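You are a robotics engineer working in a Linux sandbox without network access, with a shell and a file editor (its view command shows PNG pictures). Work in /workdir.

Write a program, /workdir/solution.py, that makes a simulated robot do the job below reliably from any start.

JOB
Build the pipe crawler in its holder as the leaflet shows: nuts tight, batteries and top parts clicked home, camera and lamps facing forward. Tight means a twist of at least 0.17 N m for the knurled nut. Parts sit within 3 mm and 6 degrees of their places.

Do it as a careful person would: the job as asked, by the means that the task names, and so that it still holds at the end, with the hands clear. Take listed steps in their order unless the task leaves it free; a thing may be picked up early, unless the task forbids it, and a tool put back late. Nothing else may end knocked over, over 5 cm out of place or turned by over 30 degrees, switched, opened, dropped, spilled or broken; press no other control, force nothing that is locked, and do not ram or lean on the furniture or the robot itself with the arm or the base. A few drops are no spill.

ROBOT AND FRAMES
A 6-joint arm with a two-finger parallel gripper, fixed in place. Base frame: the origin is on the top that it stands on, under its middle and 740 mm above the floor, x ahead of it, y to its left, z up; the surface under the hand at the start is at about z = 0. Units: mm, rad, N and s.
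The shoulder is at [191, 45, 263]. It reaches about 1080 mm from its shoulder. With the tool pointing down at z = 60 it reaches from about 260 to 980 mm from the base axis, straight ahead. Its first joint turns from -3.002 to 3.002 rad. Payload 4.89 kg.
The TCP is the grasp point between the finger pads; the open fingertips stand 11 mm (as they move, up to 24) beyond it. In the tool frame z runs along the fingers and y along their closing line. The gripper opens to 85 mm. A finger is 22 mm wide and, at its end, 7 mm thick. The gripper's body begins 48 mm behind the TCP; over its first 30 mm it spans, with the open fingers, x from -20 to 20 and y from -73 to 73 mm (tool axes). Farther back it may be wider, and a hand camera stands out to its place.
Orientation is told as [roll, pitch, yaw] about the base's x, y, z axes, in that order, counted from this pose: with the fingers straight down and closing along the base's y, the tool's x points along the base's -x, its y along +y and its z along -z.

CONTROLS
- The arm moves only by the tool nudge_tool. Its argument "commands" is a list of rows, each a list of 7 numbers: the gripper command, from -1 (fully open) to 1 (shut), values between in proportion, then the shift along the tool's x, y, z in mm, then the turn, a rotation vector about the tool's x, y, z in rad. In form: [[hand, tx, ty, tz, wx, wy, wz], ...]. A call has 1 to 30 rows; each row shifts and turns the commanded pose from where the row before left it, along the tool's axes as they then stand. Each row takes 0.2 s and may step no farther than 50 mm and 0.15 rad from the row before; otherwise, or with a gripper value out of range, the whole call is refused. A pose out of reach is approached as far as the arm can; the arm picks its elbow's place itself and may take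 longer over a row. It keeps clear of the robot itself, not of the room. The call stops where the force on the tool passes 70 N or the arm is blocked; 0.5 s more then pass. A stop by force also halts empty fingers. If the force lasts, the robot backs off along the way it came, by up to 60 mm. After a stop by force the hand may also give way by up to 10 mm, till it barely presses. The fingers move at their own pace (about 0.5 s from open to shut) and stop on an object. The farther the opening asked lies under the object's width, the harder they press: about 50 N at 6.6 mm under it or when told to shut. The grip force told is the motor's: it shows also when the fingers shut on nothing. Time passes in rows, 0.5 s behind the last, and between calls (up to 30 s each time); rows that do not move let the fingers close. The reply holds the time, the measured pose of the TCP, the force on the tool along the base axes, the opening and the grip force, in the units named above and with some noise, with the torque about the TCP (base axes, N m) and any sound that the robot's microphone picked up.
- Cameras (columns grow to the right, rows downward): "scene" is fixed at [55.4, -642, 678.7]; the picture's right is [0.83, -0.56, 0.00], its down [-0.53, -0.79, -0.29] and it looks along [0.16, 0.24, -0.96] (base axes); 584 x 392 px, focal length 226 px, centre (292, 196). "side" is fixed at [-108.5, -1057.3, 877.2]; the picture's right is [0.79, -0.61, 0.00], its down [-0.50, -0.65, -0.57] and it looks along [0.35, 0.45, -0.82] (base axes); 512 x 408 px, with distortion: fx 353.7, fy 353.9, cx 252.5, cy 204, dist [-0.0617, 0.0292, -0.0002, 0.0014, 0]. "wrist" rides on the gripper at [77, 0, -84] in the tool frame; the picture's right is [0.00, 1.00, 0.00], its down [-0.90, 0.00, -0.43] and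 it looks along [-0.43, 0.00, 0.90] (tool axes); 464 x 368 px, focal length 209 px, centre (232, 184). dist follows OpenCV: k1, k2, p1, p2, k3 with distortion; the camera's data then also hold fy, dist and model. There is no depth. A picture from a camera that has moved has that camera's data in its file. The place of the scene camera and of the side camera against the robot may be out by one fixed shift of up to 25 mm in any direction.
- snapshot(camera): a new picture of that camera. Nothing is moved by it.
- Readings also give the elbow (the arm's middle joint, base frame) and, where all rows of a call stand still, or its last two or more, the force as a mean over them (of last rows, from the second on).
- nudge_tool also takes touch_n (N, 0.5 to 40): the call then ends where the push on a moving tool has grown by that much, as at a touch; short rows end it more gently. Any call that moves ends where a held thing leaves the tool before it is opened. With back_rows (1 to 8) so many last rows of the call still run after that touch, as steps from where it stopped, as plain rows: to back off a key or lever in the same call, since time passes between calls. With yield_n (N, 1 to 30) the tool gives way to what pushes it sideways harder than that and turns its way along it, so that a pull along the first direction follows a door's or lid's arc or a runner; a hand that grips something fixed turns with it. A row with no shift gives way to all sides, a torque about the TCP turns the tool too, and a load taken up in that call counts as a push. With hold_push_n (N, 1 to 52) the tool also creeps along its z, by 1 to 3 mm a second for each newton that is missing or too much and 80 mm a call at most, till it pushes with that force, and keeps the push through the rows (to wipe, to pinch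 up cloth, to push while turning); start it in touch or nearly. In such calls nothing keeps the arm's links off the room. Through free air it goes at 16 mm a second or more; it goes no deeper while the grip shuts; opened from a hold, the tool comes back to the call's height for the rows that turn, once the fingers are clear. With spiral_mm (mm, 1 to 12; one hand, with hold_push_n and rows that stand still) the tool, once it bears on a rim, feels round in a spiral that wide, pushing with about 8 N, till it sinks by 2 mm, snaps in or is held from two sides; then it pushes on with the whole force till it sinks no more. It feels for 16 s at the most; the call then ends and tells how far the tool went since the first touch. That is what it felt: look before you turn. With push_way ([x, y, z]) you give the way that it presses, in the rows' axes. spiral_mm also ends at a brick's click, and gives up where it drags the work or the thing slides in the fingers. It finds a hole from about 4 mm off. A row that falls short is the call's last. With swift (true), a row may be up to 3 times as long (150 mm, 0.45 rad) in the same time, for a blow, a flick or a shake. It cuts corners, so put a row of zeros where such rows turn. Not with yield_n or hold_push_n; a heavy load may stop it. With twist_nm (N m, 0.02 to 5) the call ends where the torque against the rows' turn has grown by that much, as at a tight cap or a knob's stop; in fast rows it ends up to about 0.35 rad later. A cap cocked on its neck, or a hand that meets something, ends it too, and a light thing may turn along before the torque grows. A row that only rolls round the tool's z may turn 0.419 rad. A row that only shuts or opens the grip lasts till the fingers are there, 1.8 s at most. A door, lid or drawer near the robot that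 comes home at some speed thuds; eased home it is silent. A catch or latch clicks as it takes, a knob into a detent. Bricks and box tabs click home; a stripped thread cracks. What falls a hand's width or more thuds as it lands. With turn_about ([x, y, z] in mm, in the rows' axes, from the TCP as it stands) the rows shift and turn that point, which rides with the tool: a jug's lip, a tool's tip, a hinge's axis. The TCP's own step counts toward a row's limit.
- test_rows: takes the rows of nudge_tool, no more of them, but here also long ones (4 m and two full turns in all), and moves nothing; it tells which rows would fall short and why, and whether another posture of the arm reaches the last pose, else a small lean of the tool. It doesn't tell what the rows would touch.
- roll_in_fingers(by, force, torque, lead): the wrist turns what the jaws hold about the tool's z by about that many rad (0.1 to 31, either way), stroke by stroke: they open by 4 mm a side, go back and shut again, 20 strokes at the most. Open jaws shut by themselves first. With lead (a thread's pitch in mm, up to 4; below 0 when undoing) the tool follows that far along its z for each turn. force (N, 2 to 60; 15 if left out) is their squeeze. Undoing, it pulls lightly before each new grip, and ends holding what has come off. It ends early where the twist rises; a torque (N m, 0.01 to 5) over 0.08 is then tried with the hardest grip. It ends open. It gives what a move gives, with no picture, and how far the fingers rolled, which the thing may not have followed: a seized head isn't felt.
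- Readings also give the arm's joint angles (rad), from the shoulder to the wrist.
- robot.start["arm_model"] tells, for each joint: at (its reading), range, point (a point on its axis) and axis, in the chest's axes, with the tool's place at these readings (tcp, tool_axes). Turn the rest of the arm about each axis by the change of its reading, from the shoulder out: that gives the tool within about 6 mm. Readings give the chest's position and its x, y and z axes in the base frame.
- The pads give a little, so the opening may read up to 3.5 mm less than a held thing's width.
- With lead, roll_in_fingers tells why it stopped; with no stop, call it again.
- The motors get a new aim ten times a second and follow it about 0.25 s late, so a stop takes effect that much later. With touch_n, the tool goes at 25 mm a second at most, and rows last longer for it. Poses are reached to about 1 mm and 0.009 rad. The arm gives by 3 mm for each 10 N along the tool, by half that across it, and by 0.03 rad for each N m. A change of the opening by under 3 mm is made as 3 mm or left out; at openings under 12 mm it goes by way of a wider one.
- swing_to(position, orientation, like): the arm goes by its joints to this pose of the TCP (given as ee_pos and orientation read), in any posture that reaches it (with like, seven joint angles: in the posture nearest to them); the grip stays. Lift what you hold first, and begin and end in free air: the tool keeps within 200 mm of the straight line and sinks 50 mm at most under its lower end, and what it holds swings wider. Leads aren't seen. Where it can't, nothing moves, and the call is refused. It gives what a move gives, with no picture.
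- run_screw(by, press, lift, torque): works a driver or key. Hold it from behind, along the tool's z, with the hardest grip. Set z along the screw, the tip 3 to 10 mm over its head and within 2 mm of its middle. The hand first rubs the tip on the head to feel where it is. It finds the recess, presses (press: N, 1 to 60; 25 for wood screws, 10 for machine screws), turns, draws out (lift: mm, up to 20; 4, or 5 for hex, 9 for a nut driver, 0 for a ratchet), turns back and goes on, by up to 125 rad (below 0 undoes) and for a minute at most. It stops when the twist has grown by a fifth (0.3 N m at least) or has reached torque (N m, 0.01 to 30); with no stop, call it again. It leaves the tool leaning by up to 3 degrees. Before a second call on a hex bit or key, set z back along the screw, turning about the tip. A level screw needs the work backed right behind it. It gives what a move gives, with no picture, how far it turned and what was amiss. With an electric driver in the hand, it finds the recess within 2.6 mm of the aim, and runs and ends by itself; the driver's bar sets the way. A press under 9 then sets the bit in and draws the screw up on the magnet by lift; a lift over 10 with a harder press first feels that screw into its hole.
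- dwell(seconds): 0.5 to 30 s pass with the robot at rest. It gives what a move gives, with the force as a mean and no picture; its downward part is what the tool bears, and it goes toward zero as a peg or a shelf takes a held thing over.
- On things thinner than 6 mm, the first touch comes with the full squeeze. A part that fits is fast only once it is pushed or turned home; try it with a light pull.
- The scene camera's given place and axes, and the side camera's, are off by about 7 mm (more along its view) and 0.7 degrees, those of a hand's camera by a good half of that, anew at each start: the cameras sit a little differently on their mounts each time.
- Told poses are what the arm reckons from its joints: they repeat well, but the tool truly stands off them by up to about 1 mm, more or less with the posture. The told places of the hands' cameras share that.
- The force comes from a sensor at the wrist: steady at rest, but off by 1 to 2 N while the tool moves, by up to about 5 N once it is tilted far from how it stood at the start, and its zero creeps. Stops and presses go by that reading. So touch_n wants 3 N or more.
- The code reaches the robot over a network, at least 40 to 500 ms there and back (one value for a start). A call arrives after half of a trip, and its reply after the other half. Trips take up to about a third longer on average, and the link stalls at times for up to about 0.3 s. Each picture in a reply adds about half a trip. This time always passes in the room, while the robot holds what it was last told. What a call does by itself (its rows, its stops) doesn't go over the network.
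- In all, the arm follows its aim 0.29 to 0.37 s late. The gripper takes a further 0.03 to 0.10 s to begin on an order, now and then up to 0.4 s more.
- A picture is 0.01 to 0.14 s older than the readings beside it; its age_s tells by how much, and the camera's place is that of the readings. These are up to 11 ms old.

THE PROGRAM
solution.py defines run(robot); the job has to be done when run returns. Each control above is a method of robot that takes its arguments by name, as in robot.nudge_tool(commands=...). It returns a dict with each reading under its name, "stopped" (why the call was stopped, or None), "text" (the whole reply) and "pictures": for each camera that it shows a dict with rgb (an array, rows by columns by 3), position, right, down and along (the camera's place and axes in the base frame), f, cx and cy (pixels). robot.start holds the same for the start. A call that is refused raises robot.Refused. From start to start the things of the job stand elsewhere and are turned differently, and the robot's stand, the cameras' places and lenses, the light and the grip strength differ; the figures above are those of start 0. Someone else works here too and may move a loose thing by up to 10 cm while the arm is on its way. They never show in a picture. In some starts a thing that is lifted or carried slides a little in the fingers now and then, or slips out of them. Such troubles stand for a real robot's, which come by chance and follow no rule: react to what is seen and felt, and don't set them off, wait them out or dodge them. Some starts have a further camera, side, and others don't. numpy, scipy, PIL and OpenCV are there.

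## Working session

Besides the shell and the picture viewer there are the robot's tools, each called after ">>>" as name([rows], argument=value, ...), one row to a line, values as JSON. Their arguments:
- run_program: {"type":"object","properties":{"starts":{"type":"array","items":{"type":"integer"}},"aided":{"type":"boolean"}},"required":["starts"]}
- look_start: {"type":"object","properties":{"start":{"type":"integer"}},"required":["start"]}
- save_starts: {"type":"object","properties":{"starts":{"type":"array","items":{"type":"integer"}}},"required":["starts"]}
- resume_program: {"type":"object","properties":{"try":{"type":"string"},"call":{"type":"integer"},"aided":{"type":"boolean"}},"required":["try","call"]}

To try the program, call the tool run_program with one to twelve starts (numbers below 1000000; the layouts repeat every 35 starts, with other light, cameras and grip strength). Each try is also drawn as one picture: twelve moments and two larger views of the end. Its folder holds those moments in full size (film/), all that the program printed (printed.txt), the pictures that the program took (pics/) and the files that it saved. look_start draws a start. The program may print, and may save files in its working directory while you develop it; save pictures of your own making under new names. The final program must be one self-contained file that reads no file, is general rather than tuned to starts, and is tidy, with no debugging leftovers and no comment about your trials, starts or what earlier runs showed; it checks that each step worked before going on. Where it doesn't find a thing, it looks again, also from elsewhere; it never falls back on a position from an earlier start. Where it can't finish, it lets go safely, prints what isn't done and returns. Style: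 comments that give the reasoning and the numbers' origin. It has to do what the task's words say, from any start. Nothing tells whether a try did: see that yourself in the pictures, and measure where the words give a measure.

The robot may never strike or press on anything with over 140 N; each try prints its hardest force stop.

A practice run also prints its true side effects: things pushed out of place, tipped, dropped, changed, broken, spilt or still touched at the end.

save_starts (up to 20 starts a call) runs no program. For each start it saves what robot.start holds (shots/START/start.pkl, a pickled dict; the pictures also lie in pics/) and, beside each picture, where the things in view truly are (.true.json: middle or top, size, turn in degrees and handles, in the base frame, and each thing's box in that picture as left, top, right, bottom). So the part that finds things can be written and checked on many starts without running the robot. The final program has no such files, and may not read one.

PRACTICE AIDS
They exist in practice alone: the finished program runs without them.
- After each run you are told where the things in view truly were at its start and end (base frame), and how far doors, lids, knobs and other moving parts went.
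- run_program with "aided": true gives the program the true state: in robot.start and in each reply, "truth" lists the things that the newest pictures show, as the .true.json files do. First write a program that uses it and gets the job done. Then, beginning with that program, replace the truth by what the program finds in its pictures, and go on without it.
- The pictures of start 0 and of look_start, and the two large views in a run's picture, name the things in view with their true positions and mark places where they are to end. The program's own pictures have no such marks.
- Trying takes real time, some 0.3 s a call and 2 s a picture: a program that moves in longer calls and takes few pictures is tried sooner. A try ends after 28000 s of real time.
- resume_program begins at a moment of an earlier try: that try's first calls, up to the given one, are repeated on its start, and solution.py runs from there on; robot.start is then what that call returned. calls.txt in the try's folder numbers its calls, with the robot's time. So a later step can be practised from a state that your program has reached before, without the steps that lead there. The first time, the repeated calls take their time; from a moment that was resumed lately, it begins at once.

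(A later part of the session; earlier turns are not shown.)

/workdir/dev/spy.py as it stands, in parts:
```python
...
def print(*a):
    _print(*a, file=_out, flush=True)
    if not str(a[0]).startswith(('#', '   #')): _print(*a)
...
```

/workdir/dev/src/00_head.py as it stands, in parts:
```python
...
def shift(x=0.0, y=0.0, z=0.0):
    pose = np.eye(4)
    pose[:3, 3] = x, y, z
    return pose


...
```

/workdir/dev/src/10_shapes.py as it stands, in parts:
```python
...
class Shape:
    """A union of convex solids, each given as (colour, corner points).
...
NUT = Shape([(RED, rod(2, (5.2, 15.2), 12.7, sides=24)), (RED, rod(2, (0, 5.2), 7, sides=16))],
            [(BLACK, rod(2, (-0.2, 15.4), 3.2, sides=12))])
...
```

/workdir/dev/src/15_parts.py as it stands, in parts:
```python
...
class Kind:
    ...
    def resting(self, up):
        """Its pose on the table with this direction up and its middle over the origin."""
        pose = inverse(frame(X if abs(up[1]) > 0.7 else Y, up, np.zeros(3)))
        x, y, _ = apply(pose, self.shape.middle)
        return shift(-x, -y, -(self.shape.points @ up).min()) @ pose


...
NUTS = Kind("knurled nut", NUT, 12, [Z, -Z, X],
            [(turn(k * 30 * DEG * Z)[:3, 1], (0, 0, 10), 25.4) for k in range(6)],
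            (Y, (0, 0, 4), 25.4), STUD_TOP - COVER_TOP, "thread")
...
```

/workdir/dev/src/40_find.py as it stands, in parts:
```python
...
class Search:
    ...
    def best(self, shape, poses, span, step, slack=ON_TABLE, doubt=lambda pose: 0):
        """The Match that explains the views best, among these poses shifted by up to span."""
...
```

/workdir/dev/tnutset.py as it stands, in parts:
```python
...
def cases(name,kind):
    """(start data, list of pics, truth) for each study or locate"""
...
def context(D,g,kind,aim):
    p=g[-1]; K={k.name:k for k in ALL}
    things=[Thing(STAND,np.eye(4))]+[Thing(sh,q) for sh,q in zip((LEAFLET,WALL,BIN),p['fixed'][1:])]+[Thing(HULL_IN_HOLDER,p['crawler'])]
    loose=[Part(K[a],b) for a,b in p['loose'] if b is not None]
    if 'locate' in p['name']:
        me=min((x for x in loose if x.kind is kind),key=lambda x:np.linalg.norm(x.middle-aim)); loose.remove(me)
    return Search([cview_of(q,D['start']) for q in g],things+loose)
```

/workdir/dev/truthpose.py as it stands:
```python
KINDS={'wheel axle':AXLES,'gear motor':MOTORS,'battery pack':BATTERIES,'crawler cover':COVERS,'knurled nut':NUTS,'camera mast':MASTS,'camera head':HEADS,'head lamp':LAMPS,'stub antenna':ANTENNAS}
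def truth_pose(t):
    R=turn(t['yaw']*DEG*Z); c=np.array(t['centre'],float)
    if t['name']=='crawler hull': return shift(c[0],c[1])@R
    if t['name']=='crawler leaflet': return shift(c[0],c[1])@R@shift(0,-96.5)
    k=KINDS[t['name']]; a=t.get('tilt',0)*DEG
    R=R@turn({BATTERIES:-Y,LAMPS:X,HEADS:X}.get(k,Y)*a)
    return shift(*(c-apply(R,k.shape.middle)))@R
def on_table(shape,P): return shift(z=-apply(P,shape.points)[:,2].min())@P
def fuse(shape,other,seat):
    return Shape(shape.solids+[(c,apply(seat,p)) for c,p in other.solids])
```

```bash
cd /workdir/dev; cat tnutset.py tflip.py load.py tumble.py; cat spy.py; ls ../runs | tail -30; ls ../runs/019_start220
```

```text
from load import *
def cases(name,kind):
    """(start data, list of pics, truth) for each study or locate"""
    out=[]
    for f in sorted(glob.glob(f'/workdir/runs/019_start*/t*_{name}.pkl')):
        D=pickle.load(open(f,'rb')); groups=[]
        for p in D['pics']:
            if groups and 'study' in p['name'] and 'study' in groups[-1][-1]['name'] and len(groups[-1])<3 and p['n']-groups[-1][-1]['n']<5: groups[-1].append(p)
            else: groups.append([p])
        for g in groups:
            ts=[t for p in g for t in p['truth'] or [] if KINDS.get(t['name']) is kind]
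            p=g[-1]; aim=p['ee'][:3,3]+p['ee'][:3,2]*(p['ee'][2,3]-15)/-p['ee'][2,2]
            t=min(ts,key=lambda t:np.linalg.norm(t['centre']-aim)) if ts else None
            if t is not None and np.linalg.norm(t['centre']-aim)>90: t=None
            out.append((f.split('_start')[1][:3],D,g,t,aim))
    return out
def context(D,g,kind,aim):
    p=g[-1]; K={k.name:k for k in ALL}
    things=[Thing(STAND,np.eye(4))]+[Thing(sh,q) for sh,q in zip((LEAFLET,WALL,BIN),p['fixed'][1:])]+[Thing(HULL_IN_HOLDER,p['crawler'])]
    loose=[Part(K[a],b) for a,b in p['loose'] if b is not None]
    if 'locate' in p['name']:
        me=min((x for x in loose if x.kind is kind),key=lambda x:np.linalg.norm(x.middle-aim)); loose.remove(me)
    return Search([cview_of(q,D['start']) for q in g],things+loose)
from load import *
K={k.name:k for k in ALL}
for run in sorted(glob.glob('/workdir/runs/01[67]*')):
    run=os.path.basename(run); D=pics(run); line=[]
    for p,q in zip(D['pics'],D['pics'][1:]):
        if p['name'].startswith('locate') and p['name'].split(' ',1)[1] in('head lamp','camera head','cover'):
            kind=K[p['name'].split(' ',1)[1]]
            ts=[t for t in p['truth'] or [] if KINDS.get(t['name']) is kind]
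            if not ts: continue
            t=min(ts,key=lambda t:np.linalg.norm(t['centre']-p['ee'][:3,3]))
            if t['tilt']>5 or t['centre'][2]>30: continue
            P,_=planner_at(D,p['n']); v=cview_of(p,D['start']); TP=on_table(kind.shape,truth_pose(t))
            others=[x for x in P.things() if not (isinstance(x,Part) and x.kind is kind and np.linalg.norm(x.middle-t['centre'])<30)]
            S=Search([v],others)
            sc=[S.best(kind.shape,[TP@w],8,2).score for w in (np.eye(4),turn(np.pi*Z),turn(np.pi/2*Z),turn(-np.pi/2*Z))[:2 if kind is COVERS else 4]]
            line.append(f"{kind.name.split()[-1][:4]} {sc[0]:.2f} "+' '.join(f"{100*(sc[0]-s):.0f}" for s in sc[1:]))
    print(run[-3:],' | '.join(line))
import glob,sys,time,pickle
for f in sorted(glob.glob('/workdir/dev/src/*.py')): exec(compile(open(f).read(),f,'exec'))
exec(open('/workdir/dev/truthpose.py').read())
from tr import *
np.set_printoptions(suppress=True,precision=2,linewidth=170)
from show import pics
from mont import mont
import os
def view_of(p,start):
    cit=inverse(Hand(type('R',(),{'start':start})).pose)@camera_pose(start['pictures']['wrist'])
    tool=camera_pose(p)@inverse(cit)
    v=View(p,p['err'],[Thing(gripper_shape(round(p['gap'])),tool),Thing(STAND,np.eye(4))]); v.tool=tool; v.p=p
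    return v
def overlay(v,things,sc=3,crop=None,others=()):
    im=cv2.resize(v.rgb.astype(np.uint8),None,fx=sc,fy=sc,interpolation=cv2.INTER_CUBIC); allp=[]
    for k,t in enumerate(things):
        pts,_=t.shape.outline(apply(inverse(t.pose),v.eye),np.linalg.norm(t.middle-v.eye)/v.focal*1.5); pts=apply(t.pose,pts); pts=pts[v.sees(pts,others)]
        px=(v.project(pts)+.5)*sc-.5; allp.append(px)
        for x,y in px: im[min(int(round(y)),len(im)-1),int(round(x))]=[(255,0,255),(0,255,255),(0,255,0)][k%3]
    if crop:
        c=((v.project(things[0].middle)+.5)*sc).astype(int); w,h=crop; x0=int(np.clip(c[0]-w//2,0,im.shape[1]-w)); y0=int(np.clip(c[1]-h//2,0,im.shape[0]-h)); im=im[y0:y0+h,x0:x0+w]
    return im
def save(ims,cols,sc=1):
    if os.path.exists('/tmp/v.png'): os.remove('/tmp/v.png')
    mont(ims,'/tmp/v.png',cols,sc)
def cview_of(p,start):
    v0=view_of(p,start); H=p['crawler']
    v=ColourView(p,H[:3,3] if H is not None else v0.tool[:3,3]*(1,1,0),p['err'],v0.robot); v.tool=v0.tool; v.p=p; return v
CC=np.array([(0,0,0),(150,150,255),(255,255,0),(255,140,0),(255,0,0),(0,200,0),(0,0,255),(0,255,255),(255,255,255),(150,130,90)],float)
def paint(v):
    c=v.colours.copy(); c[PAPER]*=1.01; k=c.argmax(0); m=c.max(0)[...,None].clip(0,1); return (CC[k]*m+(1-m)*np.array([255,0,255])*.6).astype(np.uint8)
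def perr(kind,pose,T):
    """error to nearest truth of this kind: mm, degrees (modulo twins)"""
    ts=[t for t in T if KINDS.get(t['name']) is kind]; m=apply(pose,kind.shape.middle)
    if not ts: return 999,999,None
    t=min(ts,key=lambda t:np.linalg.norm(t['centre']-m)); P=truth_pose(t)
    a=min(angle_between(pose@w,P) for w in kind.twins)/DEG
    if kind is AXLES: a=np.arccos(abs(pose[:3,1]@P[:3,1]).clip(0,1))/DEG
    if kind is NUTS: a=np.arccos((pose[:3,2]@P[:3,2]).clip(-1,1))/DEG
    return np.linalg.norm(t['centre']-m),a,t
ALL=[COVERS,AXLES,BATTERIES,NUTS,ANTENNAS,HEADS,MOTORS,LAMPS,MASTS]
def planner_at(D,n):
    p=min(D['pics'],key=lambda p:abs(p['n']-n)); s=D['start']; P=Planner(Arm(s),shift(*s['ee_pos'])); H=P.crawler.pose=p['crawler']; P.clutter=55
    P.fixed+=[Thing(sh,q) for sh,q in zip((LEAFLET,WALL,BIN),p['fixed'][1:])]
    K={k.name:k for k in ALL}; P.loose=[Part(K[a],b) for a,b in p['loose']]
    first=next(q for q in D['pics'] if q['loose'] and all(b is not None for a,b in q['loose']))
    P.on_table=list(apply(H,np.vstack([np.zeros(3),box(250,230,0)])))+[apply(b,K[a].shape.middle) for a,b in first['loose']]
    P.visited+=[apply(H,np.array([x,y,0])) for x,y in RING]
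    for k,seat in STEPS[:p['seated']]: P.crawler.shape=P.crawler.shape.joined(k.shape,seat)
    return P,p
def tum(start,name): return pickle.load(open(glob.glob(f'/workdir/runs/019_start{start}/t*{name}.pkl')[0],'rb'))
def crop_at(p,point,half=45,sc=3,label=''):
    v=View(p,p['err']); x,y=v.project(np.array(point,float)).round().astype(int)
    im=cv2.copyMakeBorder(p['rgb'],half,half,half,half,0)[max(y,0):max(y,0)+2*half,max(x,0):max(x,0)+2*half]
    if im.shape[:2]!=(2*half,2*half): im=np.zeros((2*half,2*half,3),np.uint8)
    im=cv2.resize(im,None,fx=sc,fy=sc,interpolation=cv2.INTER_CUBIC); cv2.putText(im,f"{p['n']} {label}",(2,12),0,0.4,(255,0,255),1); return im
# dev test: tumbles parts onto the table, then has the program find them and stand them up
def _tumble(self):
    self.survey()
    rng = np.random.default_rng(int(self.robot.start['pictures']['wrist']['rgb'].astype(int).sum()))
    hand = self.hand
    for kind in TUMBLE:
        part = next(p for p in self.plan.loose if p.kind is kind); seat = next(s for k, s in STEPS if k is kind); first = len(LOG)
        try:
            for rep in range(2):
                def pick():
                    self.plan.daring = False
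                    for k in rng.permutation(len(kind.ups)):
                        if kind.ups[k] @ part.pose[2, :3] < 0.5:
                            for m in self.plan.transfers(part, part.pose, kind.ups[k]): return m
                    return self.plan.move_aside(part)
                move = None
                try:
                    move = self.approach(part, pick)
                    if move is None: say('NO PICK', kind.name); break
                    self.take(move); move = self.carry(part, move)
                    for _ in range(30):
                        a = rng.uniform(0, 2 * np.pi); pose = screw(hand.pose, np.r_[0, 0, 15, rng.uniform(0.2, 0.7) * np.array([np.cos(a), np.sin(a), 0])], shift(*hand.pose[:3, 3]))
                        q = self.arm.solve(pose)
                        if q is not None and self.plan.room(q, 60, without=part) > 15: hand.go(pose); break
                    hand.grip(hand.gap + 25); hand.grip(0)
                    raise Setback('dropped')
                except Setback as e:
                    if str(e) != 'dropped': say('setback', e)
                    if move is not None: self.recover(part, move)
            for k in range(8):
                move = None
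                try:
                    move = self.approach(part, lambda: self.plan.next_move(part, seat))
                    if move is None: say('RESULT NO MOVE', kind.name, terr(kind, part.pose)); break
                    if move.seat is not None: say('RESULT ready', kind.name, k, terr(kind, part.pose)); break
                    if move.raked: self.rake(part, move)
                    else:
                        self.take(move); move = self.carry(part, move); self.set_down(part, move)
                except Setback as e:
                    say('setback', e)
                    if move is not None: self.recover(part, move)
            else: say('RESULT too many', kind.name)
        except Impasse as e: say('RESULT impasse', e)
        self.plan.barred.clear()
        keep = [p for p in LOG[first:] if 'study' in p['name'] or 'locate' in p['name']]
        CTX['part'] = CTX.get('part', 0) + 1
        pickle.dump(dict(start=self.robot.start, pics=keep), open(f"t{CTX['part']}_{kind.name.split()[-1]}.pkl", 'wb')); del LOG[first:]
TUMBLE = [NUTS, LAMPS, MOTORS, HEADS, BATTERIES, MASTS, ANTENNAS, AXLES, NUTS, LAMPS]
Builder.build = _tumble


# ======================= dev only
import pickle, time, traceback
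np.set_printoptions(suppress=True, precision=2, linewidth=200)
_out = open('log.txt', 'w'); _print = print
def print(*a):
    _print(*a, file=_out, flush=True)
    if not str(a[0]).startswith(('#', '   #')): _print(*a)
LOG = []; CTX = {'b': None, 'tag': [], 'last': None, 'seen': []}
TXT = 300
def terr(kind, pose, T=None):
    T = T or CTX['last']
    if pose is None: return 'None'
    m = apply(pose, kind.shape.middle)
    ts = [t for t in T or [] if KINDS.get(t['name']) is kind]
    if not ts: return f'at {m.round()} up {pose[2, :3].round(2)}'
    t = min(ts, key=lambda t: np.linalg.norm(t['centre'] - m)); d = m - t['centre']; tilt = np.arccos(pose[2, 2].clip(-1, 1)) / DEG
    a = kind.askew(pose, truth_pose(t)) / DEG if kind is not NUTS else tilt - t['tilt']
    return f"err {d.round(1)} {a:.0f}deg tilt {tilt:.0f}/{t['tilt']} z {t['centre'][2]:.0f}" + ' !!' * bool(np.linalg.norm(d) > 3.5)
class Spy:
    def __init__(s, r): s.r = r; s.start = r.start; s.Refused = r.Refused; s.n = 0
    def __getattr__(s, name):
        def call(**k):
            o = getattr(s.r, name)(**k); s.n += 1; b = CTX['b']; tag = '/'.join(CTX['tag'])
            if name == 'snapshot':
                CTX['last'] = o.get('truth'); CTX['seen'] += o.get('truth') or []
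                p = dict(o['pictures'][k['camera']]); p.update(name=tag, n=s.n, gap=b.hand.gap, ee=b.hand.pose, truth=o.get('truth'), err=b.camera_error, crawler=b.crawler.pose,
                    seated=len(b.fitted), loose=[(x.kind.name, x.pose) for x in b.plan.loose], fixed=[x.pose for x in b.plan.fixed], cam=k['camera']); LOG.append(p)
            elif name != 'test_rows':
                opts = {a[:6]: v for a, v in k.items() if a != 'commands'}
                lines = [l for l in o['text'].split('\n') if not l.startswith('joints allow') and l.split(':')[0] not in ('t', 'ee_pos', 'orientation', 'contact_force', 'moment', 'finger_gap', 'finger_force', 'joint angles', 'elbow', 'chest position', 'chest axes', 'mean force', 'truth')]
                txt = ' | '.join(lines).replace('the force on the tool changed by as much as was asked', 'TOUCH').replace("; the commanded pose now lies on the row's line, as far along as the tool got", '').replace('; the commanded pose is now the measured one', '').replace('it sank and bears again, or is held from two sides', 'SANK').replace('the tool went since the first touch', 'went')
                quiet = 'set_down' in tag and 'TOUCH' in txt and k.get('touch_n') == 4 and 'heard' not in txt
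                if not quiet and ((opts and 'touch_n' not in k) or o['stopped'] or 'heard' in txt):
                    e = CTX.get('end'); d = (np.array(o['ee_pos']) - e[:3, 3]) if e is not None else np.full(3, 99)
                    print(f"   #{s.n} {name[:4]} {opts} d={(d if abs(d).max() < 60 else np.array(o['ee_pos'])).round(1)} F={o['contact_force']} gap={o['finger_gap']} {txt[:TXT]}".replace("'", ''))
            return o
        return call
def say(*a): b = CTX['b']; print(f"#{b.robot.n} t={b.hand.reply['t']:.0f}", *a)
def traced(name, show=None, cls=None):
    cls = cls or Builder; old = getattr(cls, name)
    def new(self, *a, **k):
        CTX['tag'].append(name + ''.join(' ' + x.kind.name for x in a if isinstance(x, Part))); before = CTX['b'].crawler.pose; t0 = time.process_time()
        try: out = old(self, *a, **k)
        finally: CTX['tag'].pop()
        if show: say(name, *show(self, out, before, *a), f'cpu {time.process_time() - t0:.0f}' * (time.process_time() - t0 > 3))
        return out
    setattr(cls, name, new)
def dpose(a, b):
    E = inverse(a) @ b; return f"{E[:3, 3].round(1)} {(turn_vector(E) / DEG).round(1)}"
def run(robot, inner=run):
    t0 = time.process_time(); init = Builder.__init__
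    def hooked(self, r): CTX['b'] = self; init(self, r)
    Builder.__init__ = hooked
    try: inner(Spy(robot))
    except Exception: print(traceback.format_exc()[-1500:])
    verdict()
    print('cpu', round(time.process_time() - t0), 'pics', len(LOG))
    pickle.dump(dict(start=robot.start, pics=LOG), open('pics.pkl', 'wb'))
_best = Search.best
def _logged(self, shape, *a, **k):
    m = _best(self, shape, *a, **k); CTX.setdefault('scores', []).append(m); return m
Search.best = _logged
def verdict():
    T = {}
    for t in CTX['seen'][-400:]:
        T[t.get('id') or (t['name'], tuple(np.round(np.array(t['centre']) / 20)))] = t
    ts = [t for p in LOG[-3:] for t in p['truth'] or []]
    hull = [t for t in CTX['seen'] if t['name'] == 'crawler hull']
    if not hull: return
    H, out = truth_pose(hull[-1]), []
    for kind, seat in STEPS:
        c = [t for t in ts if KINDS.get(t['name']) is kind]
        if not c: continue
        m = apply(H @ seat, kind.shape.middle); t = min(c, key=lambda t: np.linalg.norm(t['centre'] - m)); d = (t['centre'] - m) @ H[:3, :3]
        yaw = min(abs(wrap((t['yaw'] - hull[-1]['yaw']) * DEG + 2 * np.pi * k / len(kind.twins))) for k in range(len(kind.twins))) / DEG
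        out.append(f"{kind.name.split()[-1]} {np.hypot(*d[:2]):.1f}/{d[2]:.1f}/{t.get('tilt', 0) * (kind is not AXLES)}/{yaw * (kind is not NUTS):.0f}")
    _print('verdict xy/z/tilt/yaw', 'hull z', hull[-1]['centre'][2], *out, file=_out, flush=True)
def scores(n): out = [round(float(m.score), 2) for m in CTX.get('scores', [])[-n:]]; CTX['scores'] = []; return out
def hull_err(s):
    t = [t for t in CTX['seen'] if t['name'] == 'crawler hull']
    return dpose(truth_pose(t[-1]), s.crawler.pose) if t else s.crawler.pose[:3, 3]
traced('find_hull', lambda s, o, c: (scores(9), hull_err(s)))
traced('find_surroundings', lambda s, o, c: (scores(9), [apply(inverse(s.crawler.pose), t.pose[:3, 3])[:2].round() for t in s.plan.fixed[1:]]))
traced('calibrate', lambda s, o, c, *a: (dpose(np.eye(4), s.camera_error), 'hull', hull_err(s)))
def _named(s, o, c, v):
    sc = {m.pose.tobytes(): m.score for m in CTX['scores'] if m.pose is not None}; CTX['scores'] = []
    errs = [(p, terr(p.kind, p.pose, CTX['seen'])) for p in s.plan.loose]
    return len(v), *[f"{p.kind.name.split()[-1]} {sc.get(p.pose.tobytes(), 0) if p.pose is not None else 0:.2f}" + f' ({e})' * ('!!' in e or e == 'None') for p, e in errs]
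traced('name_parts', _named)
traced('locate', lambda s, o, c, p, l: (p.kind.name, scores(2), o, terr(p.kind, p.pose)))
traced('study', lambda s, o, c, p, place, r: (p.kind.name, place.round(), scores(5), terr(p.kind, o.pose)))
traced('find', lambda s, o, c, p: (p.kind.name, terr(p.kind, p.pose), p.middle.round()))
traced('take', lambda s, o, c, m: ('move' if m.seat is None else 'seat', 'LODGED' * m.lodged, 'gap', s.hand.gap, 'of', m.grasp.width, 'play %.0f' % m.grasp.play * bool(m.grasp.play > 0), 'r %.0f' % s.arm.polar(m.source[:3, 3])[0], 'DARING' * s.plan.daring))
def _carry(s, o, c, p, m):
    d = distance(o.grasp.tool, m.grasp.tool); held = s.hand.pose @ inverse(o.grasp.tool); e = terr(p.kind, held)
    return ('SLID %.0f' % d if d else '', e)
traced('carry', _carry); traced('set_down'); traced('fit_in'); traced('inspect'); traced('recover', lambda *a: ())
traced('measure_crawler', lambda s, o, c, *a: (dpose(c, s.crawler.pose),)); traced('rake', lambda *a: ())
def _seat(s, o, c, k, pose, views, others):
    t = Thing(k.shape, pose); q = fit(t, views, IN_SEAT, others); return k.name, len(views), f'{q:.2f}', o, dpose(pose, t.pose), terr(k, pose)
traced('in_seat', _seat)
_clasp = Hand.clasp
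def _clasp2(self):
    out = _clasp(self); print(f'   #{self.robot.n} clasp gap {self.gap} lean {np.arccos(-self.pose[2, 2].clip(-1, 1)) / DEG:.0f} force {self.reply["finger_force"]}'); return out
Hand.clasp = _clasp2
_touch = Hand.touch
def _touch2(self, pose):
    CTX['end'] = shift(z=SLIDE / 2 if any('fit_in' in t for t in CTX['tag']) else SLIDE + 2) @ pose; return _touch(self, pose)
Hand.touch = _touch2
016_start195
016_start196
017_start197
017_start198
017_start199
017_start200
017_start201
017_start202
017_start203
017_start204
017_start205
017_start206
017_start207
017_start208
018_start209
018_start211
018_start212
018_start213
018_start214
018_start215
018_start216
018_start217
018_start218
018_start219
019_start220
019_start221
019_start222
019_start223
019_start224
019_start225
calls.txt
film
film.png
log.txt
pics
pics.pkl
printed.txt
solution.py
t10_lamp.pkl
t1_nut.pkl
t2_lamp.pkl
t3_motor.pkl
t4_head.pkl
t5_pack.pkl
t6_mast.pkl
t7_antenna.pkl
t8_axle.pkl
t9_nut.pkl
```

```bash
cd /workdir/dev; cat > tnut2.py <<'EOF'
from tnutset import *
import copy
def variant(noboss):
    sh=Shape(NUT.solids,NUT.marks)
    if noboss: sh.edges=Shape(NUT.solids[:1],NUT.marks).edges
    return sh
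V=[variant(0),variant(1)]
for st,D,g,t,aim in cases('nut',NUTS):
    if t is None: continue
    S=context(D,g,NUTS,aim); out=[]
    for sh in V:
        sc=[]
        for up in NUTS.ups[:2]:
            poses=[shift(*t['centre'][:2])@NUTS.resting(up)]
            sc.append(S.best(sh,poses,10,2).score)
        out.append(f"up {sc[0]:.2f} down {sc[1]:.2f} d {100*(sc[0]-sc[1]):+.0f}")
    if t['tilt']<20 or t['tilt']>160: print(st,len(g),t['tilt'],' | '.join(out))
EOF
time python3 tnut2.py | sort -k3,3n -k2,2n
```

```text
220 1 0 up 0.73 down 0.64 d +9 | up 0.73 down 0.70 d +3
220 1 0 up 0.74 down 0.66 d +8 | up 0.74 down 0.73 d +1
221 1 0 up 0.77 down 0.65 d +12 | up 0.77 down 0.72 d +5
221 1 0 up 0.78 down 0.64 d +14 | up 0.78 down 0.71 d +7
222 1 0 up 0.78 down 0.65 d +13 | up 0.78 down 0.74 d +4
222 1 0 up 0.78 down 0.67 d +11 | up 0.77 down 0.75 d +2
222 1 0 up 0.78 down 0.69 d +9 | up 0.78 down 0.75 d +3
222 1 0 up 0.79 down 0.66 d +13 | up 0.79 down 0.75 d +5
222 1 0 up 0.80 down 0.68 d +12 | up 0.80 down 0.76 d +4
223 1 0 up 0.76 down 0.66 d +10 | up 0.76 down 0.74 d +2
223 1 0 up 0.77 down 0.63 d +14 | up 0.77 down 0.71 d +6
224 1 0 up 0.80 down 0.65 d +15 | up 0.79 down 0.73 d +7
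224 1 0 up 0.81 down 0.63 d +18 | up 0.81 down 0.70 d +10
224 1 0 up 0.81 down 0.63 d +19 | up 0.81 down 0.69 d +12
225 1 0 up 0.70 down 0.65 d +5 | up 0.71 down 0.74 d -3
225 1 0 up 0.70 down 0.66 d +4 | up 0.70 down 0.75 d -5
220 3 0 up 0.81 down 0.55 d +26 | up 0.80 down 0.62 d +19
221 3 0 up 0.84 down 0.54 d +30 | up 0.84 down 0.60 d +24
222 3 0 up 0.82 down 0.64 d +18 | up 0.81 down 0.73 d +9
224 3 0 up 0.85 down 0.64 d +21 | up 0.86 down 0.73 d +13
224 3 0 up 0.85 down 0.66 d +19 | up 0.85 down 0.75 d +10
225 3 0 up 0.77 down 0.57 d +20 | up 0.76 down 0.63 d +13
221 1 180 up 0.75 down 0.73 d +2 | up 0.76 down 0.79 d -3
223 1 180 up 0.75 down 0.71 d +4 | up 0.75 down 0.78 d -3
224 1 180 up 0.75 down 0.72 d +3 | up 0.75 down 0.79 d -4
224 1 180 up 0.77 down 0.73 d +3 | up 0.77 down 0.79 d -3
225 1 180 up 0.62 down 0.65 d -4 | up 0.61 down 0.70 d -9
225 1 180 up 0.65 down 0.65 d -0 | up 0.65 down 0.72 d -8
225 1 180 up 0.66 down 0.69 d -2 | up 0.66 down 0.75 d -9
225 1 180 up 0.69 down 0.70 d -1 | up 0.68 down 0.76 d -8
221 3 180 up 0.72 down 0.76 d -3 | up 0.72 down 0.82 d -10
223 3 180 up 0.70 down 0.73 d -3 | up 0.71 down 0.80 d -9
224 3 180 up 0.71 down 0.78 d -7 | up 0.71 down 0.84 d -13
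225 3 180 up 0.68 down 0.71 d -2 | up 0.68 down 0.77 d -9
225 3 180 up 0.69 down 0.68 d +1 | up 0.68 down 0.75 d -6
225 3 180 up 0.69 down 0.70 d -1 | up 0.68 down 0.77 d -9
real	0m31.158s
user	0m52.702s
sys	0m0.994s
```

```bash
cd /workdir/runs; grep -h "roll" */log.txt | sed 's/#[0-9]*//; s/d=\[[^]]*\]//; s/F=\[[^]]*\]//; s/gap=[0-9.]*//; s/[0-9]\+\.[0-9]\+/N/g' | sort | uniq -c | sort -rn | cut -c1-330 | head -30; grep -l "by: -" */log.txt
```

```text
    106     roll {by: 31, force: 15, torque: N, lead: N}    fingers rolled: N | strokes: 6
     59     roll {by: 31, force: 15, torque: N, lead: N}    fingers rolled: N | strokes: 4 | stopped: the twist at the wrist rose to the torque asked for
     50     roll {by: 31, force: 15, torque: N, lead: N}    fingers rolled: N | strokes: 7
     32     roll {by: 31, force: 15, torque: N, lead: N}    stops so far: 1, the hardest at 70 N | fingers rolled: N | strokes: 7
     13     roll {by: 31, force: 15, torque: N, lead: N}    fingers rolled: N | strokes: 3 | stopped: the twist at the wrist rose to the torque asked for
      8     roll {by: -N, force: 40, lead: -N}    stops so far: 1, the hardest at 70 N | fingers rolled: -N | strokes: 2 | stopped: it has come off its thread and is still held
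      7     roll {by: 31, force: 15, torque: N, lead: N}    stops so far: 1, the hardest at 70 N | fingers rolled: N | strokes: 6
      7     roll {by: 3, force: 15, torque: N, lead: 1}    fingers rolled: N | strokes: 2 | stopped: the twist at the wrist rose to the torque asked for
      3     roll {by: 31, force: 15, torque: N, lead: N}    stops so far: 2, the hardest at 70 N | fingers rolled: N | strokes: 7
      2     roll {by: 31, force: 15, torque: N, lead: N}    stops so far: 2, the hardest at 70 N | fingers rolled: N | strokes: 6
      1     roll {by: 31, force: 15, torque: N, lead: N}    stops so far: 3, the hardest at 70 N | stopped: the force on the tool passed its limit at 70 N (the readings are from after the stop) | fingers rolled: N | strokes: 3
      1     roll {by: 31, force: 15, torque: N, lead: N}    stops so far: 2, the hardest at 70 N | stopped: the force on the tool passed its limit at 70 N (the readings are from after the stop) | fingers rolled: N | strokes: 6
      1     roll {by: 31, force: 15, torque: N, lead: N}    stops so far: 1, the hardest at 70 N | stopped: the force on the tool passed its limit at 70 N (the readings are from after the stop) | fingers rolled: N | strokes: 0
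      1     roll {by: 31, force: 15, torque: N, lead: N}    stops so far: 1, the hardest at 70 N | fingers rolled: N | strokes: 2 | stopped: the grip shut on nothing
      1     roll {by: 31, force: 15, torque: N, lead: N}    stops so far: 1, the hardest at 70 N | fingers rolled: N | strokes: 0 | stopped: the jaws are shut, and hold nothing
      1     roll {by: 31, force: 15, torque: N, lead: N}    fingers rolled: N | strokes: 8 | stopped: the twist at the wrist rose to the torque asked for
      1     roll {by: 31, force: 15, torque: N, lead: N}    fingers rolled: N | strokes: 1 | stopped: the grip shut on nothing
      1     roll {by: -N, force: 40, lead: -N}    stops so far: 2, the hardest at 70 N | fingers rolled: -N | strokes: 2 | stopped: it has come off its thread and is still held
      1     roll {by: -N, force: 40, lead: -N}    fingers rolled: -N | strokes: 2 | stopped: it has come off its thread and is still held
018_start209/log.txt
```

```bash
cd /workdir/runs; f=$(grep -c "roll" 018*/log.txt | sort -t: -k2 -rn | head -1 | cut -d: -f1); echo $f; grep -n "roll" $f | head -3; n=$(grep -n "roll" $f | head -1 | cut -d: -f1); sed -n "$((n-16)),$((n+45))p" $f | cut -c1-260
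```

```text
018_start209/log.txt
146:   #357 roll {by: 31, force: 15, torque: 0.25, lead: 1.0} d=[-0.2 -1.3 -2.7] F=[-0.6, 0.5, 0.6] gap=37.4 fingers rolled: 17.279 | strokes: 7
147:   #358 roll {by: 31, force: 15, torque: 0.25, lead: 1.0} d=[-1.4 -1.4 -3.4] F=[-0.2, -0.1, 0.4] gap=37.1 fingers rolled: 15.708 | strokes: 6
148:   #359 roll {by: 31, force: 15, torque: 0.25, lead: 1.0} d=[-1.5 -1.4 -3. ] F=[-0.3, 0.1, 0.1] gap=36.8 fingers rolled: 15.708 | strokes: 6
#329 t=876 locate knurled nut [0.71, 0.69] True err [-0.2  1.4  0.7] 0deg tilt 90/90 z 12 
   #331 clasp gap 23.1 lean 35 force 62.6
#332 t=886 take move  gap 23.1 of 25.4  r 402  
   #333 nudg {} d=[ 346.7 -347.7  137.1] F=[-0.2, 0.4, -0.3] gap=0.0 stopped in row 10: the held thing left the tool
knurled nut: it slipped from the grip
   #334 clasp gap 0.0 lean 25 force 50.4
#335 t=892 recover 
#346 t=919 study knurled nut [ 320. -387.   72.] [0.7, 0.7, 0.25, 0.74] err [-0.9  1.3 -0.7] -180deg tilt 0/180 z 8 
#346 t=919 find knurled nut err [-0.9  1.3 -0.7] -180deg tilt 0/180 z 8 [ 319. -380.    7.] 
#348 t=924 locate knurled nut [0.76, 0.76] True err [ 0.2  2.1 -0.8] -180deg tilt 0/180 z 8 
   #350 clasp gap 24.8 lean 0 force 61.9
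#351 t=934 take seat  gap 24.8 of 25.4  r 460  
#353 t=937 measure_crawler [ 0.2 -0.3 -0. ] [0. 0. 0.] 
#353 t=937 carry  err [ 0.2  2.2 -0.1] -179deg tilt 0/179 z 164 
   #355 nudg {touch_: 4} d=[-0.5 -0.2  9.4] F=[0.0, 0.0, 1.3] gap=24.8 stopped in row 10: TOUCH
   #356 nudg {hold_p: 8, spiral: 3} d=[-1.1 -0.  -1.2] F=[0.1, 0.2, 1.4] gap=24.8 went: [-0.8, 0.1, -10.5] | stopped in row 5: SANK
   #357 roll {by: 31, force: 15, torque: 0.25, lead: 1.0} d=[-0.2 -1.3 -2.7] F=[-0.6, 0.5, 0.6] gap=37.4 fingers rolled: 17.279 | strokes: 7
   #358 roll {by: 31, force: 15, torque: 0.25, lead: 1.0} d=[-1.4 -1.4 -3.4] F=[-0.2, -0.1, 0.4] gap=37.1 fingers rolled: 15.708 | strokes: 6
   #359 roll {by: 31, force: 15, torque: 0.25, lead: 1.0} d=[-1.5 -1.4 -3. ] F=[-0.3, 0.1, 0.1] gap=36.8 fingers rolled: 15.708 | strokes: 6
   #360 roll {by: 31, force: 15, torque: 0.25, lead: 1.0} d=[-1.2 -1.9 -3.3] F=[0.2, -0.7, 0.3] gap=34.6 fingers rolled: 15.708 | strokes: 6
   #361 roll {by: 31, force: 15, torque: 0.25, lead: 1.0} d=[-1.2 -1.7 -3.5] F=[-0.4, -0.6, 1.0] gap=34.6 fingers rolled: 18.675 | strokes: 7
   #362 roll {by: 31, force: 15, torque: 0.25, lead: 1.0} d=[-1.9 -2.  -3.6] F=[0.0, -0.5, 0.1] gap=34.6 fingers rolled: 18.85 | strokes: 7
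#368 t=1342 in_seat knurled nut 2 0.85 False [-1.2  1.8 -4.6] [0.1 0.2 1.6] err [2.1 1.3 0.8] -180deg tilt 0/180 z 79 
knurled nut: it is not in its seat
#369 t=1345 recover 
#379 t=1366 study knurled nut [ 516. -204.   72.] [0.0, 0.68, 0.65, 0.43] err [-0.1  0.5 -4.4] -178deg tilt 2/180 z 79 !! cpu 8
#379 t=1366 find knurled nut err [-0.1  0.5 -4.4] -178deg tilt 2/180 z 79 !! [ 515. -205.   75.] cpu 9
   #382 clasp gap 23.1 lean 0 force 62.8
#382 t=1387 take seat LODGED gap 23.1 of 25.4  r 500  
   #383 nudg {touch_: 4} d=[ 0.  -0.2  0.8] F=[0.0, -0.3, 1.1] gap=23.1 stopped in row 4: TOUCH
   #384 roll {by: -12.566370614359172, force: 40, lead: -1.0} d=[-0.1 -3.4  6.5] F=[-0.6, -0.1, 0.6] gap=23.1 fingers rolled: -3.84 | strokes: 2 | stopped: it has come off its thread and is still held
   #385 clasp gap 23.1 lean 0 force 62.6
   #386 nudg {hold_p: 8, spiral: 3} d=[-1.9 -3.6  0.7] F=[1.9, 0.1, 0.9] gap=23.1 went: [-2.0, -0.3, 0.1] | stopped in row 5: SANK
   #387 roll {by: 31, force: 15, torque: 0.25, lead: 1.0} d=[-1.5 -2.6  0.6] F=[0.1, 0.0, 0.8] gap=34.6 fingers rolled: 21.118 | strokes: 7
   #388 roll {by: 31, force: 15, torque: 0.25, lead: 1.0} d=[ 0.2 -1.5  1.5] F=[-0.1, -0.4, 0.8] gap=34.6 fingers rolled: 18.85 | strokes: 7
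   #389 roll {by: 31, force: 15, torque: 0.25, lead: 1.0} d=[-1.2 -0.7  2.1] F=[0.0, 0.1, 1.0] gap=34.6 fingers rolled: 15.533 | strokes: 6
   #390 roll {by: 31, force: 15, torque: 0.25, lead: 1.0} d=[-1.6 -1.6  2.4] F=[-0.7, -0.3, 0.6] gap=34.6 fingers rolled: 15.708 | strokes: 6
   #391 roll {by: 31, force: 15, torque: 0.25, lead: 1.0} d=[-1.  -1.6  3. ] F=[-0.3, 0.1, 0.4] gap=34.6 fingers rolled: 18.85 | strokes: 7
   #392 roll {by: 31, force: 15, torque: 0.25, lead: 1.0} d=[-0.6 -2.3  7.6] F=[-2.0, -1.5, 6.0] gap=14.7 stops so far: 1, the hardest at 70 N | stopped: the force on the tool passed its limit at 70 N (the readings are from after the stop) | fingers rolled: 0.
#398 t=1742 in_seat knurled nut 2 0.81 False [-0.9  1.1 -4.7] [-0.3 -0.1  0.2] err [1.1 1.3 0.8] -180deg tilt 0/180 z 79 
knurled nut: it is not in its seat
#399 t=1745 recover 
#409 t=1766 study knurled nut [ 516. -205.   72.] [0.0, 0.67, 0.66, 0.43] err [-0.3  0.6 -4.9] -179deg tilt 1/180 z 79 !! cpu 8
#409 t=1766 find knurled nut err [-0.3  0.6 -4.9] -179deg tilt 1/180 z 79 !! [ 516. -204.   74.] cpu 9
   #412 clasp gap 24.5 lean 0 force 62.6
#412 t=1787 take seat LODGED gap 24.5 of 25.4  r 500  
   #413 nudg {touch_: 4} d=[0.2 0.2 0.2] F=[-0.1, -0.3, 0.9] gap=24.5 stops so far: 1, the hardest at 70 N | stopped in row 4: TOUCH
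   #414 roll {by: -12.566370614359172, force: 40, lead: -1.0} d=[ 0.5 -3.8  5.5] F=[-0.4, -0.1, 0.0] gap=23.1 stops so far: 1, the hardest at 70 N | fingers rolled: -3.84 | strokes: 2 | stopped: it has come off its thread and is still held
   #415 clasp gap 23.1 lean 0 force 62.7
   #416 nudg {hold_p: 8, spiral: 3} d=[ 0.7 -5.2 -0.5] F=[-0.2, 0.9, 0.8] gap=23.1 went: [0.1, -1.3, -0.3] | stops so far: 1, the hardest at 70 N | stopped in row 5: SANK
   #417 roll {by: 31, force: 15, torque: 0.25, lead: 1.0} d=[ 0.1 -1.3 -0.1] F=[-0.3, -0.2, 0.7] gap=34.6 stops so far: 1, the hardest at 70 N | fingers rolled: 21.118 | strokes: 7
   #418 roll {by: 31, force: 15, torque: 0.25, lead: 1.0} d=[ 0.2 -2.1  2.5] F=[0.2, -0.1, 0.2] gap=34.6 stops so far: 1, the hardest at 70 N | fingers rolled: 18.675 | strokes: 7
   #419 roll {by: 31, force: 15, torque: 0.25, lead: 1.0} d=[-1.  -2.   3.8] F=[0.0, -0.2, 0.1] gap=34.6 stops so far: 1, the hardest at 70 N | fingers rolled: 15.708 | strokes: 6
   #420 roll {by: 31, force: 15, torque: 0.25, lead: 1.0} d=[-1.3 -3.3  9.7] F=[-0.2, -0.1, 1.0] gap=0.0 stops so far: 1, the hardest at 70 N | fingers rolled: 3.142 | strokes: 2 | stopped: the grip shut on nothing
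#426 t=2042 in_seat knurled nut 2 0.82 False [-0.9  0.7 -4.9] [-0.  -0.3 -1.7] err [1.1 1.3 0.8] -180deg tilt 0/180 z 79 
knurled nut: it is not in its seat
#427 t=2045 recover 
#438 t=2070 study knurled nut [ 517. -204.   72.] [0.0, 0.71, 0.71, 0.43] err [-0.   0.6 -4.8] -177deg tilt 3/180 z 79 !! cpu 8
#438 t=2070 find knurled nut err [-0.   0.6 -4.8] -177deg tilt 3/180 z 79 !! [ 516. -204.   74.] cpu 9
   #441 clasp gap 24.8 lean 0 force 62.2
#441 t=2086 take seat LODGED gap 24.8 of 25.4  r 500  
   #442 nudg {touch_: 4} d=[ 0.5  0.3 -0.2] F=[-0.5, -0.3, 1.0] gap=24.8 stops so far: 1, the hardest at 70 N | stopped in row 4: TOUCH
```

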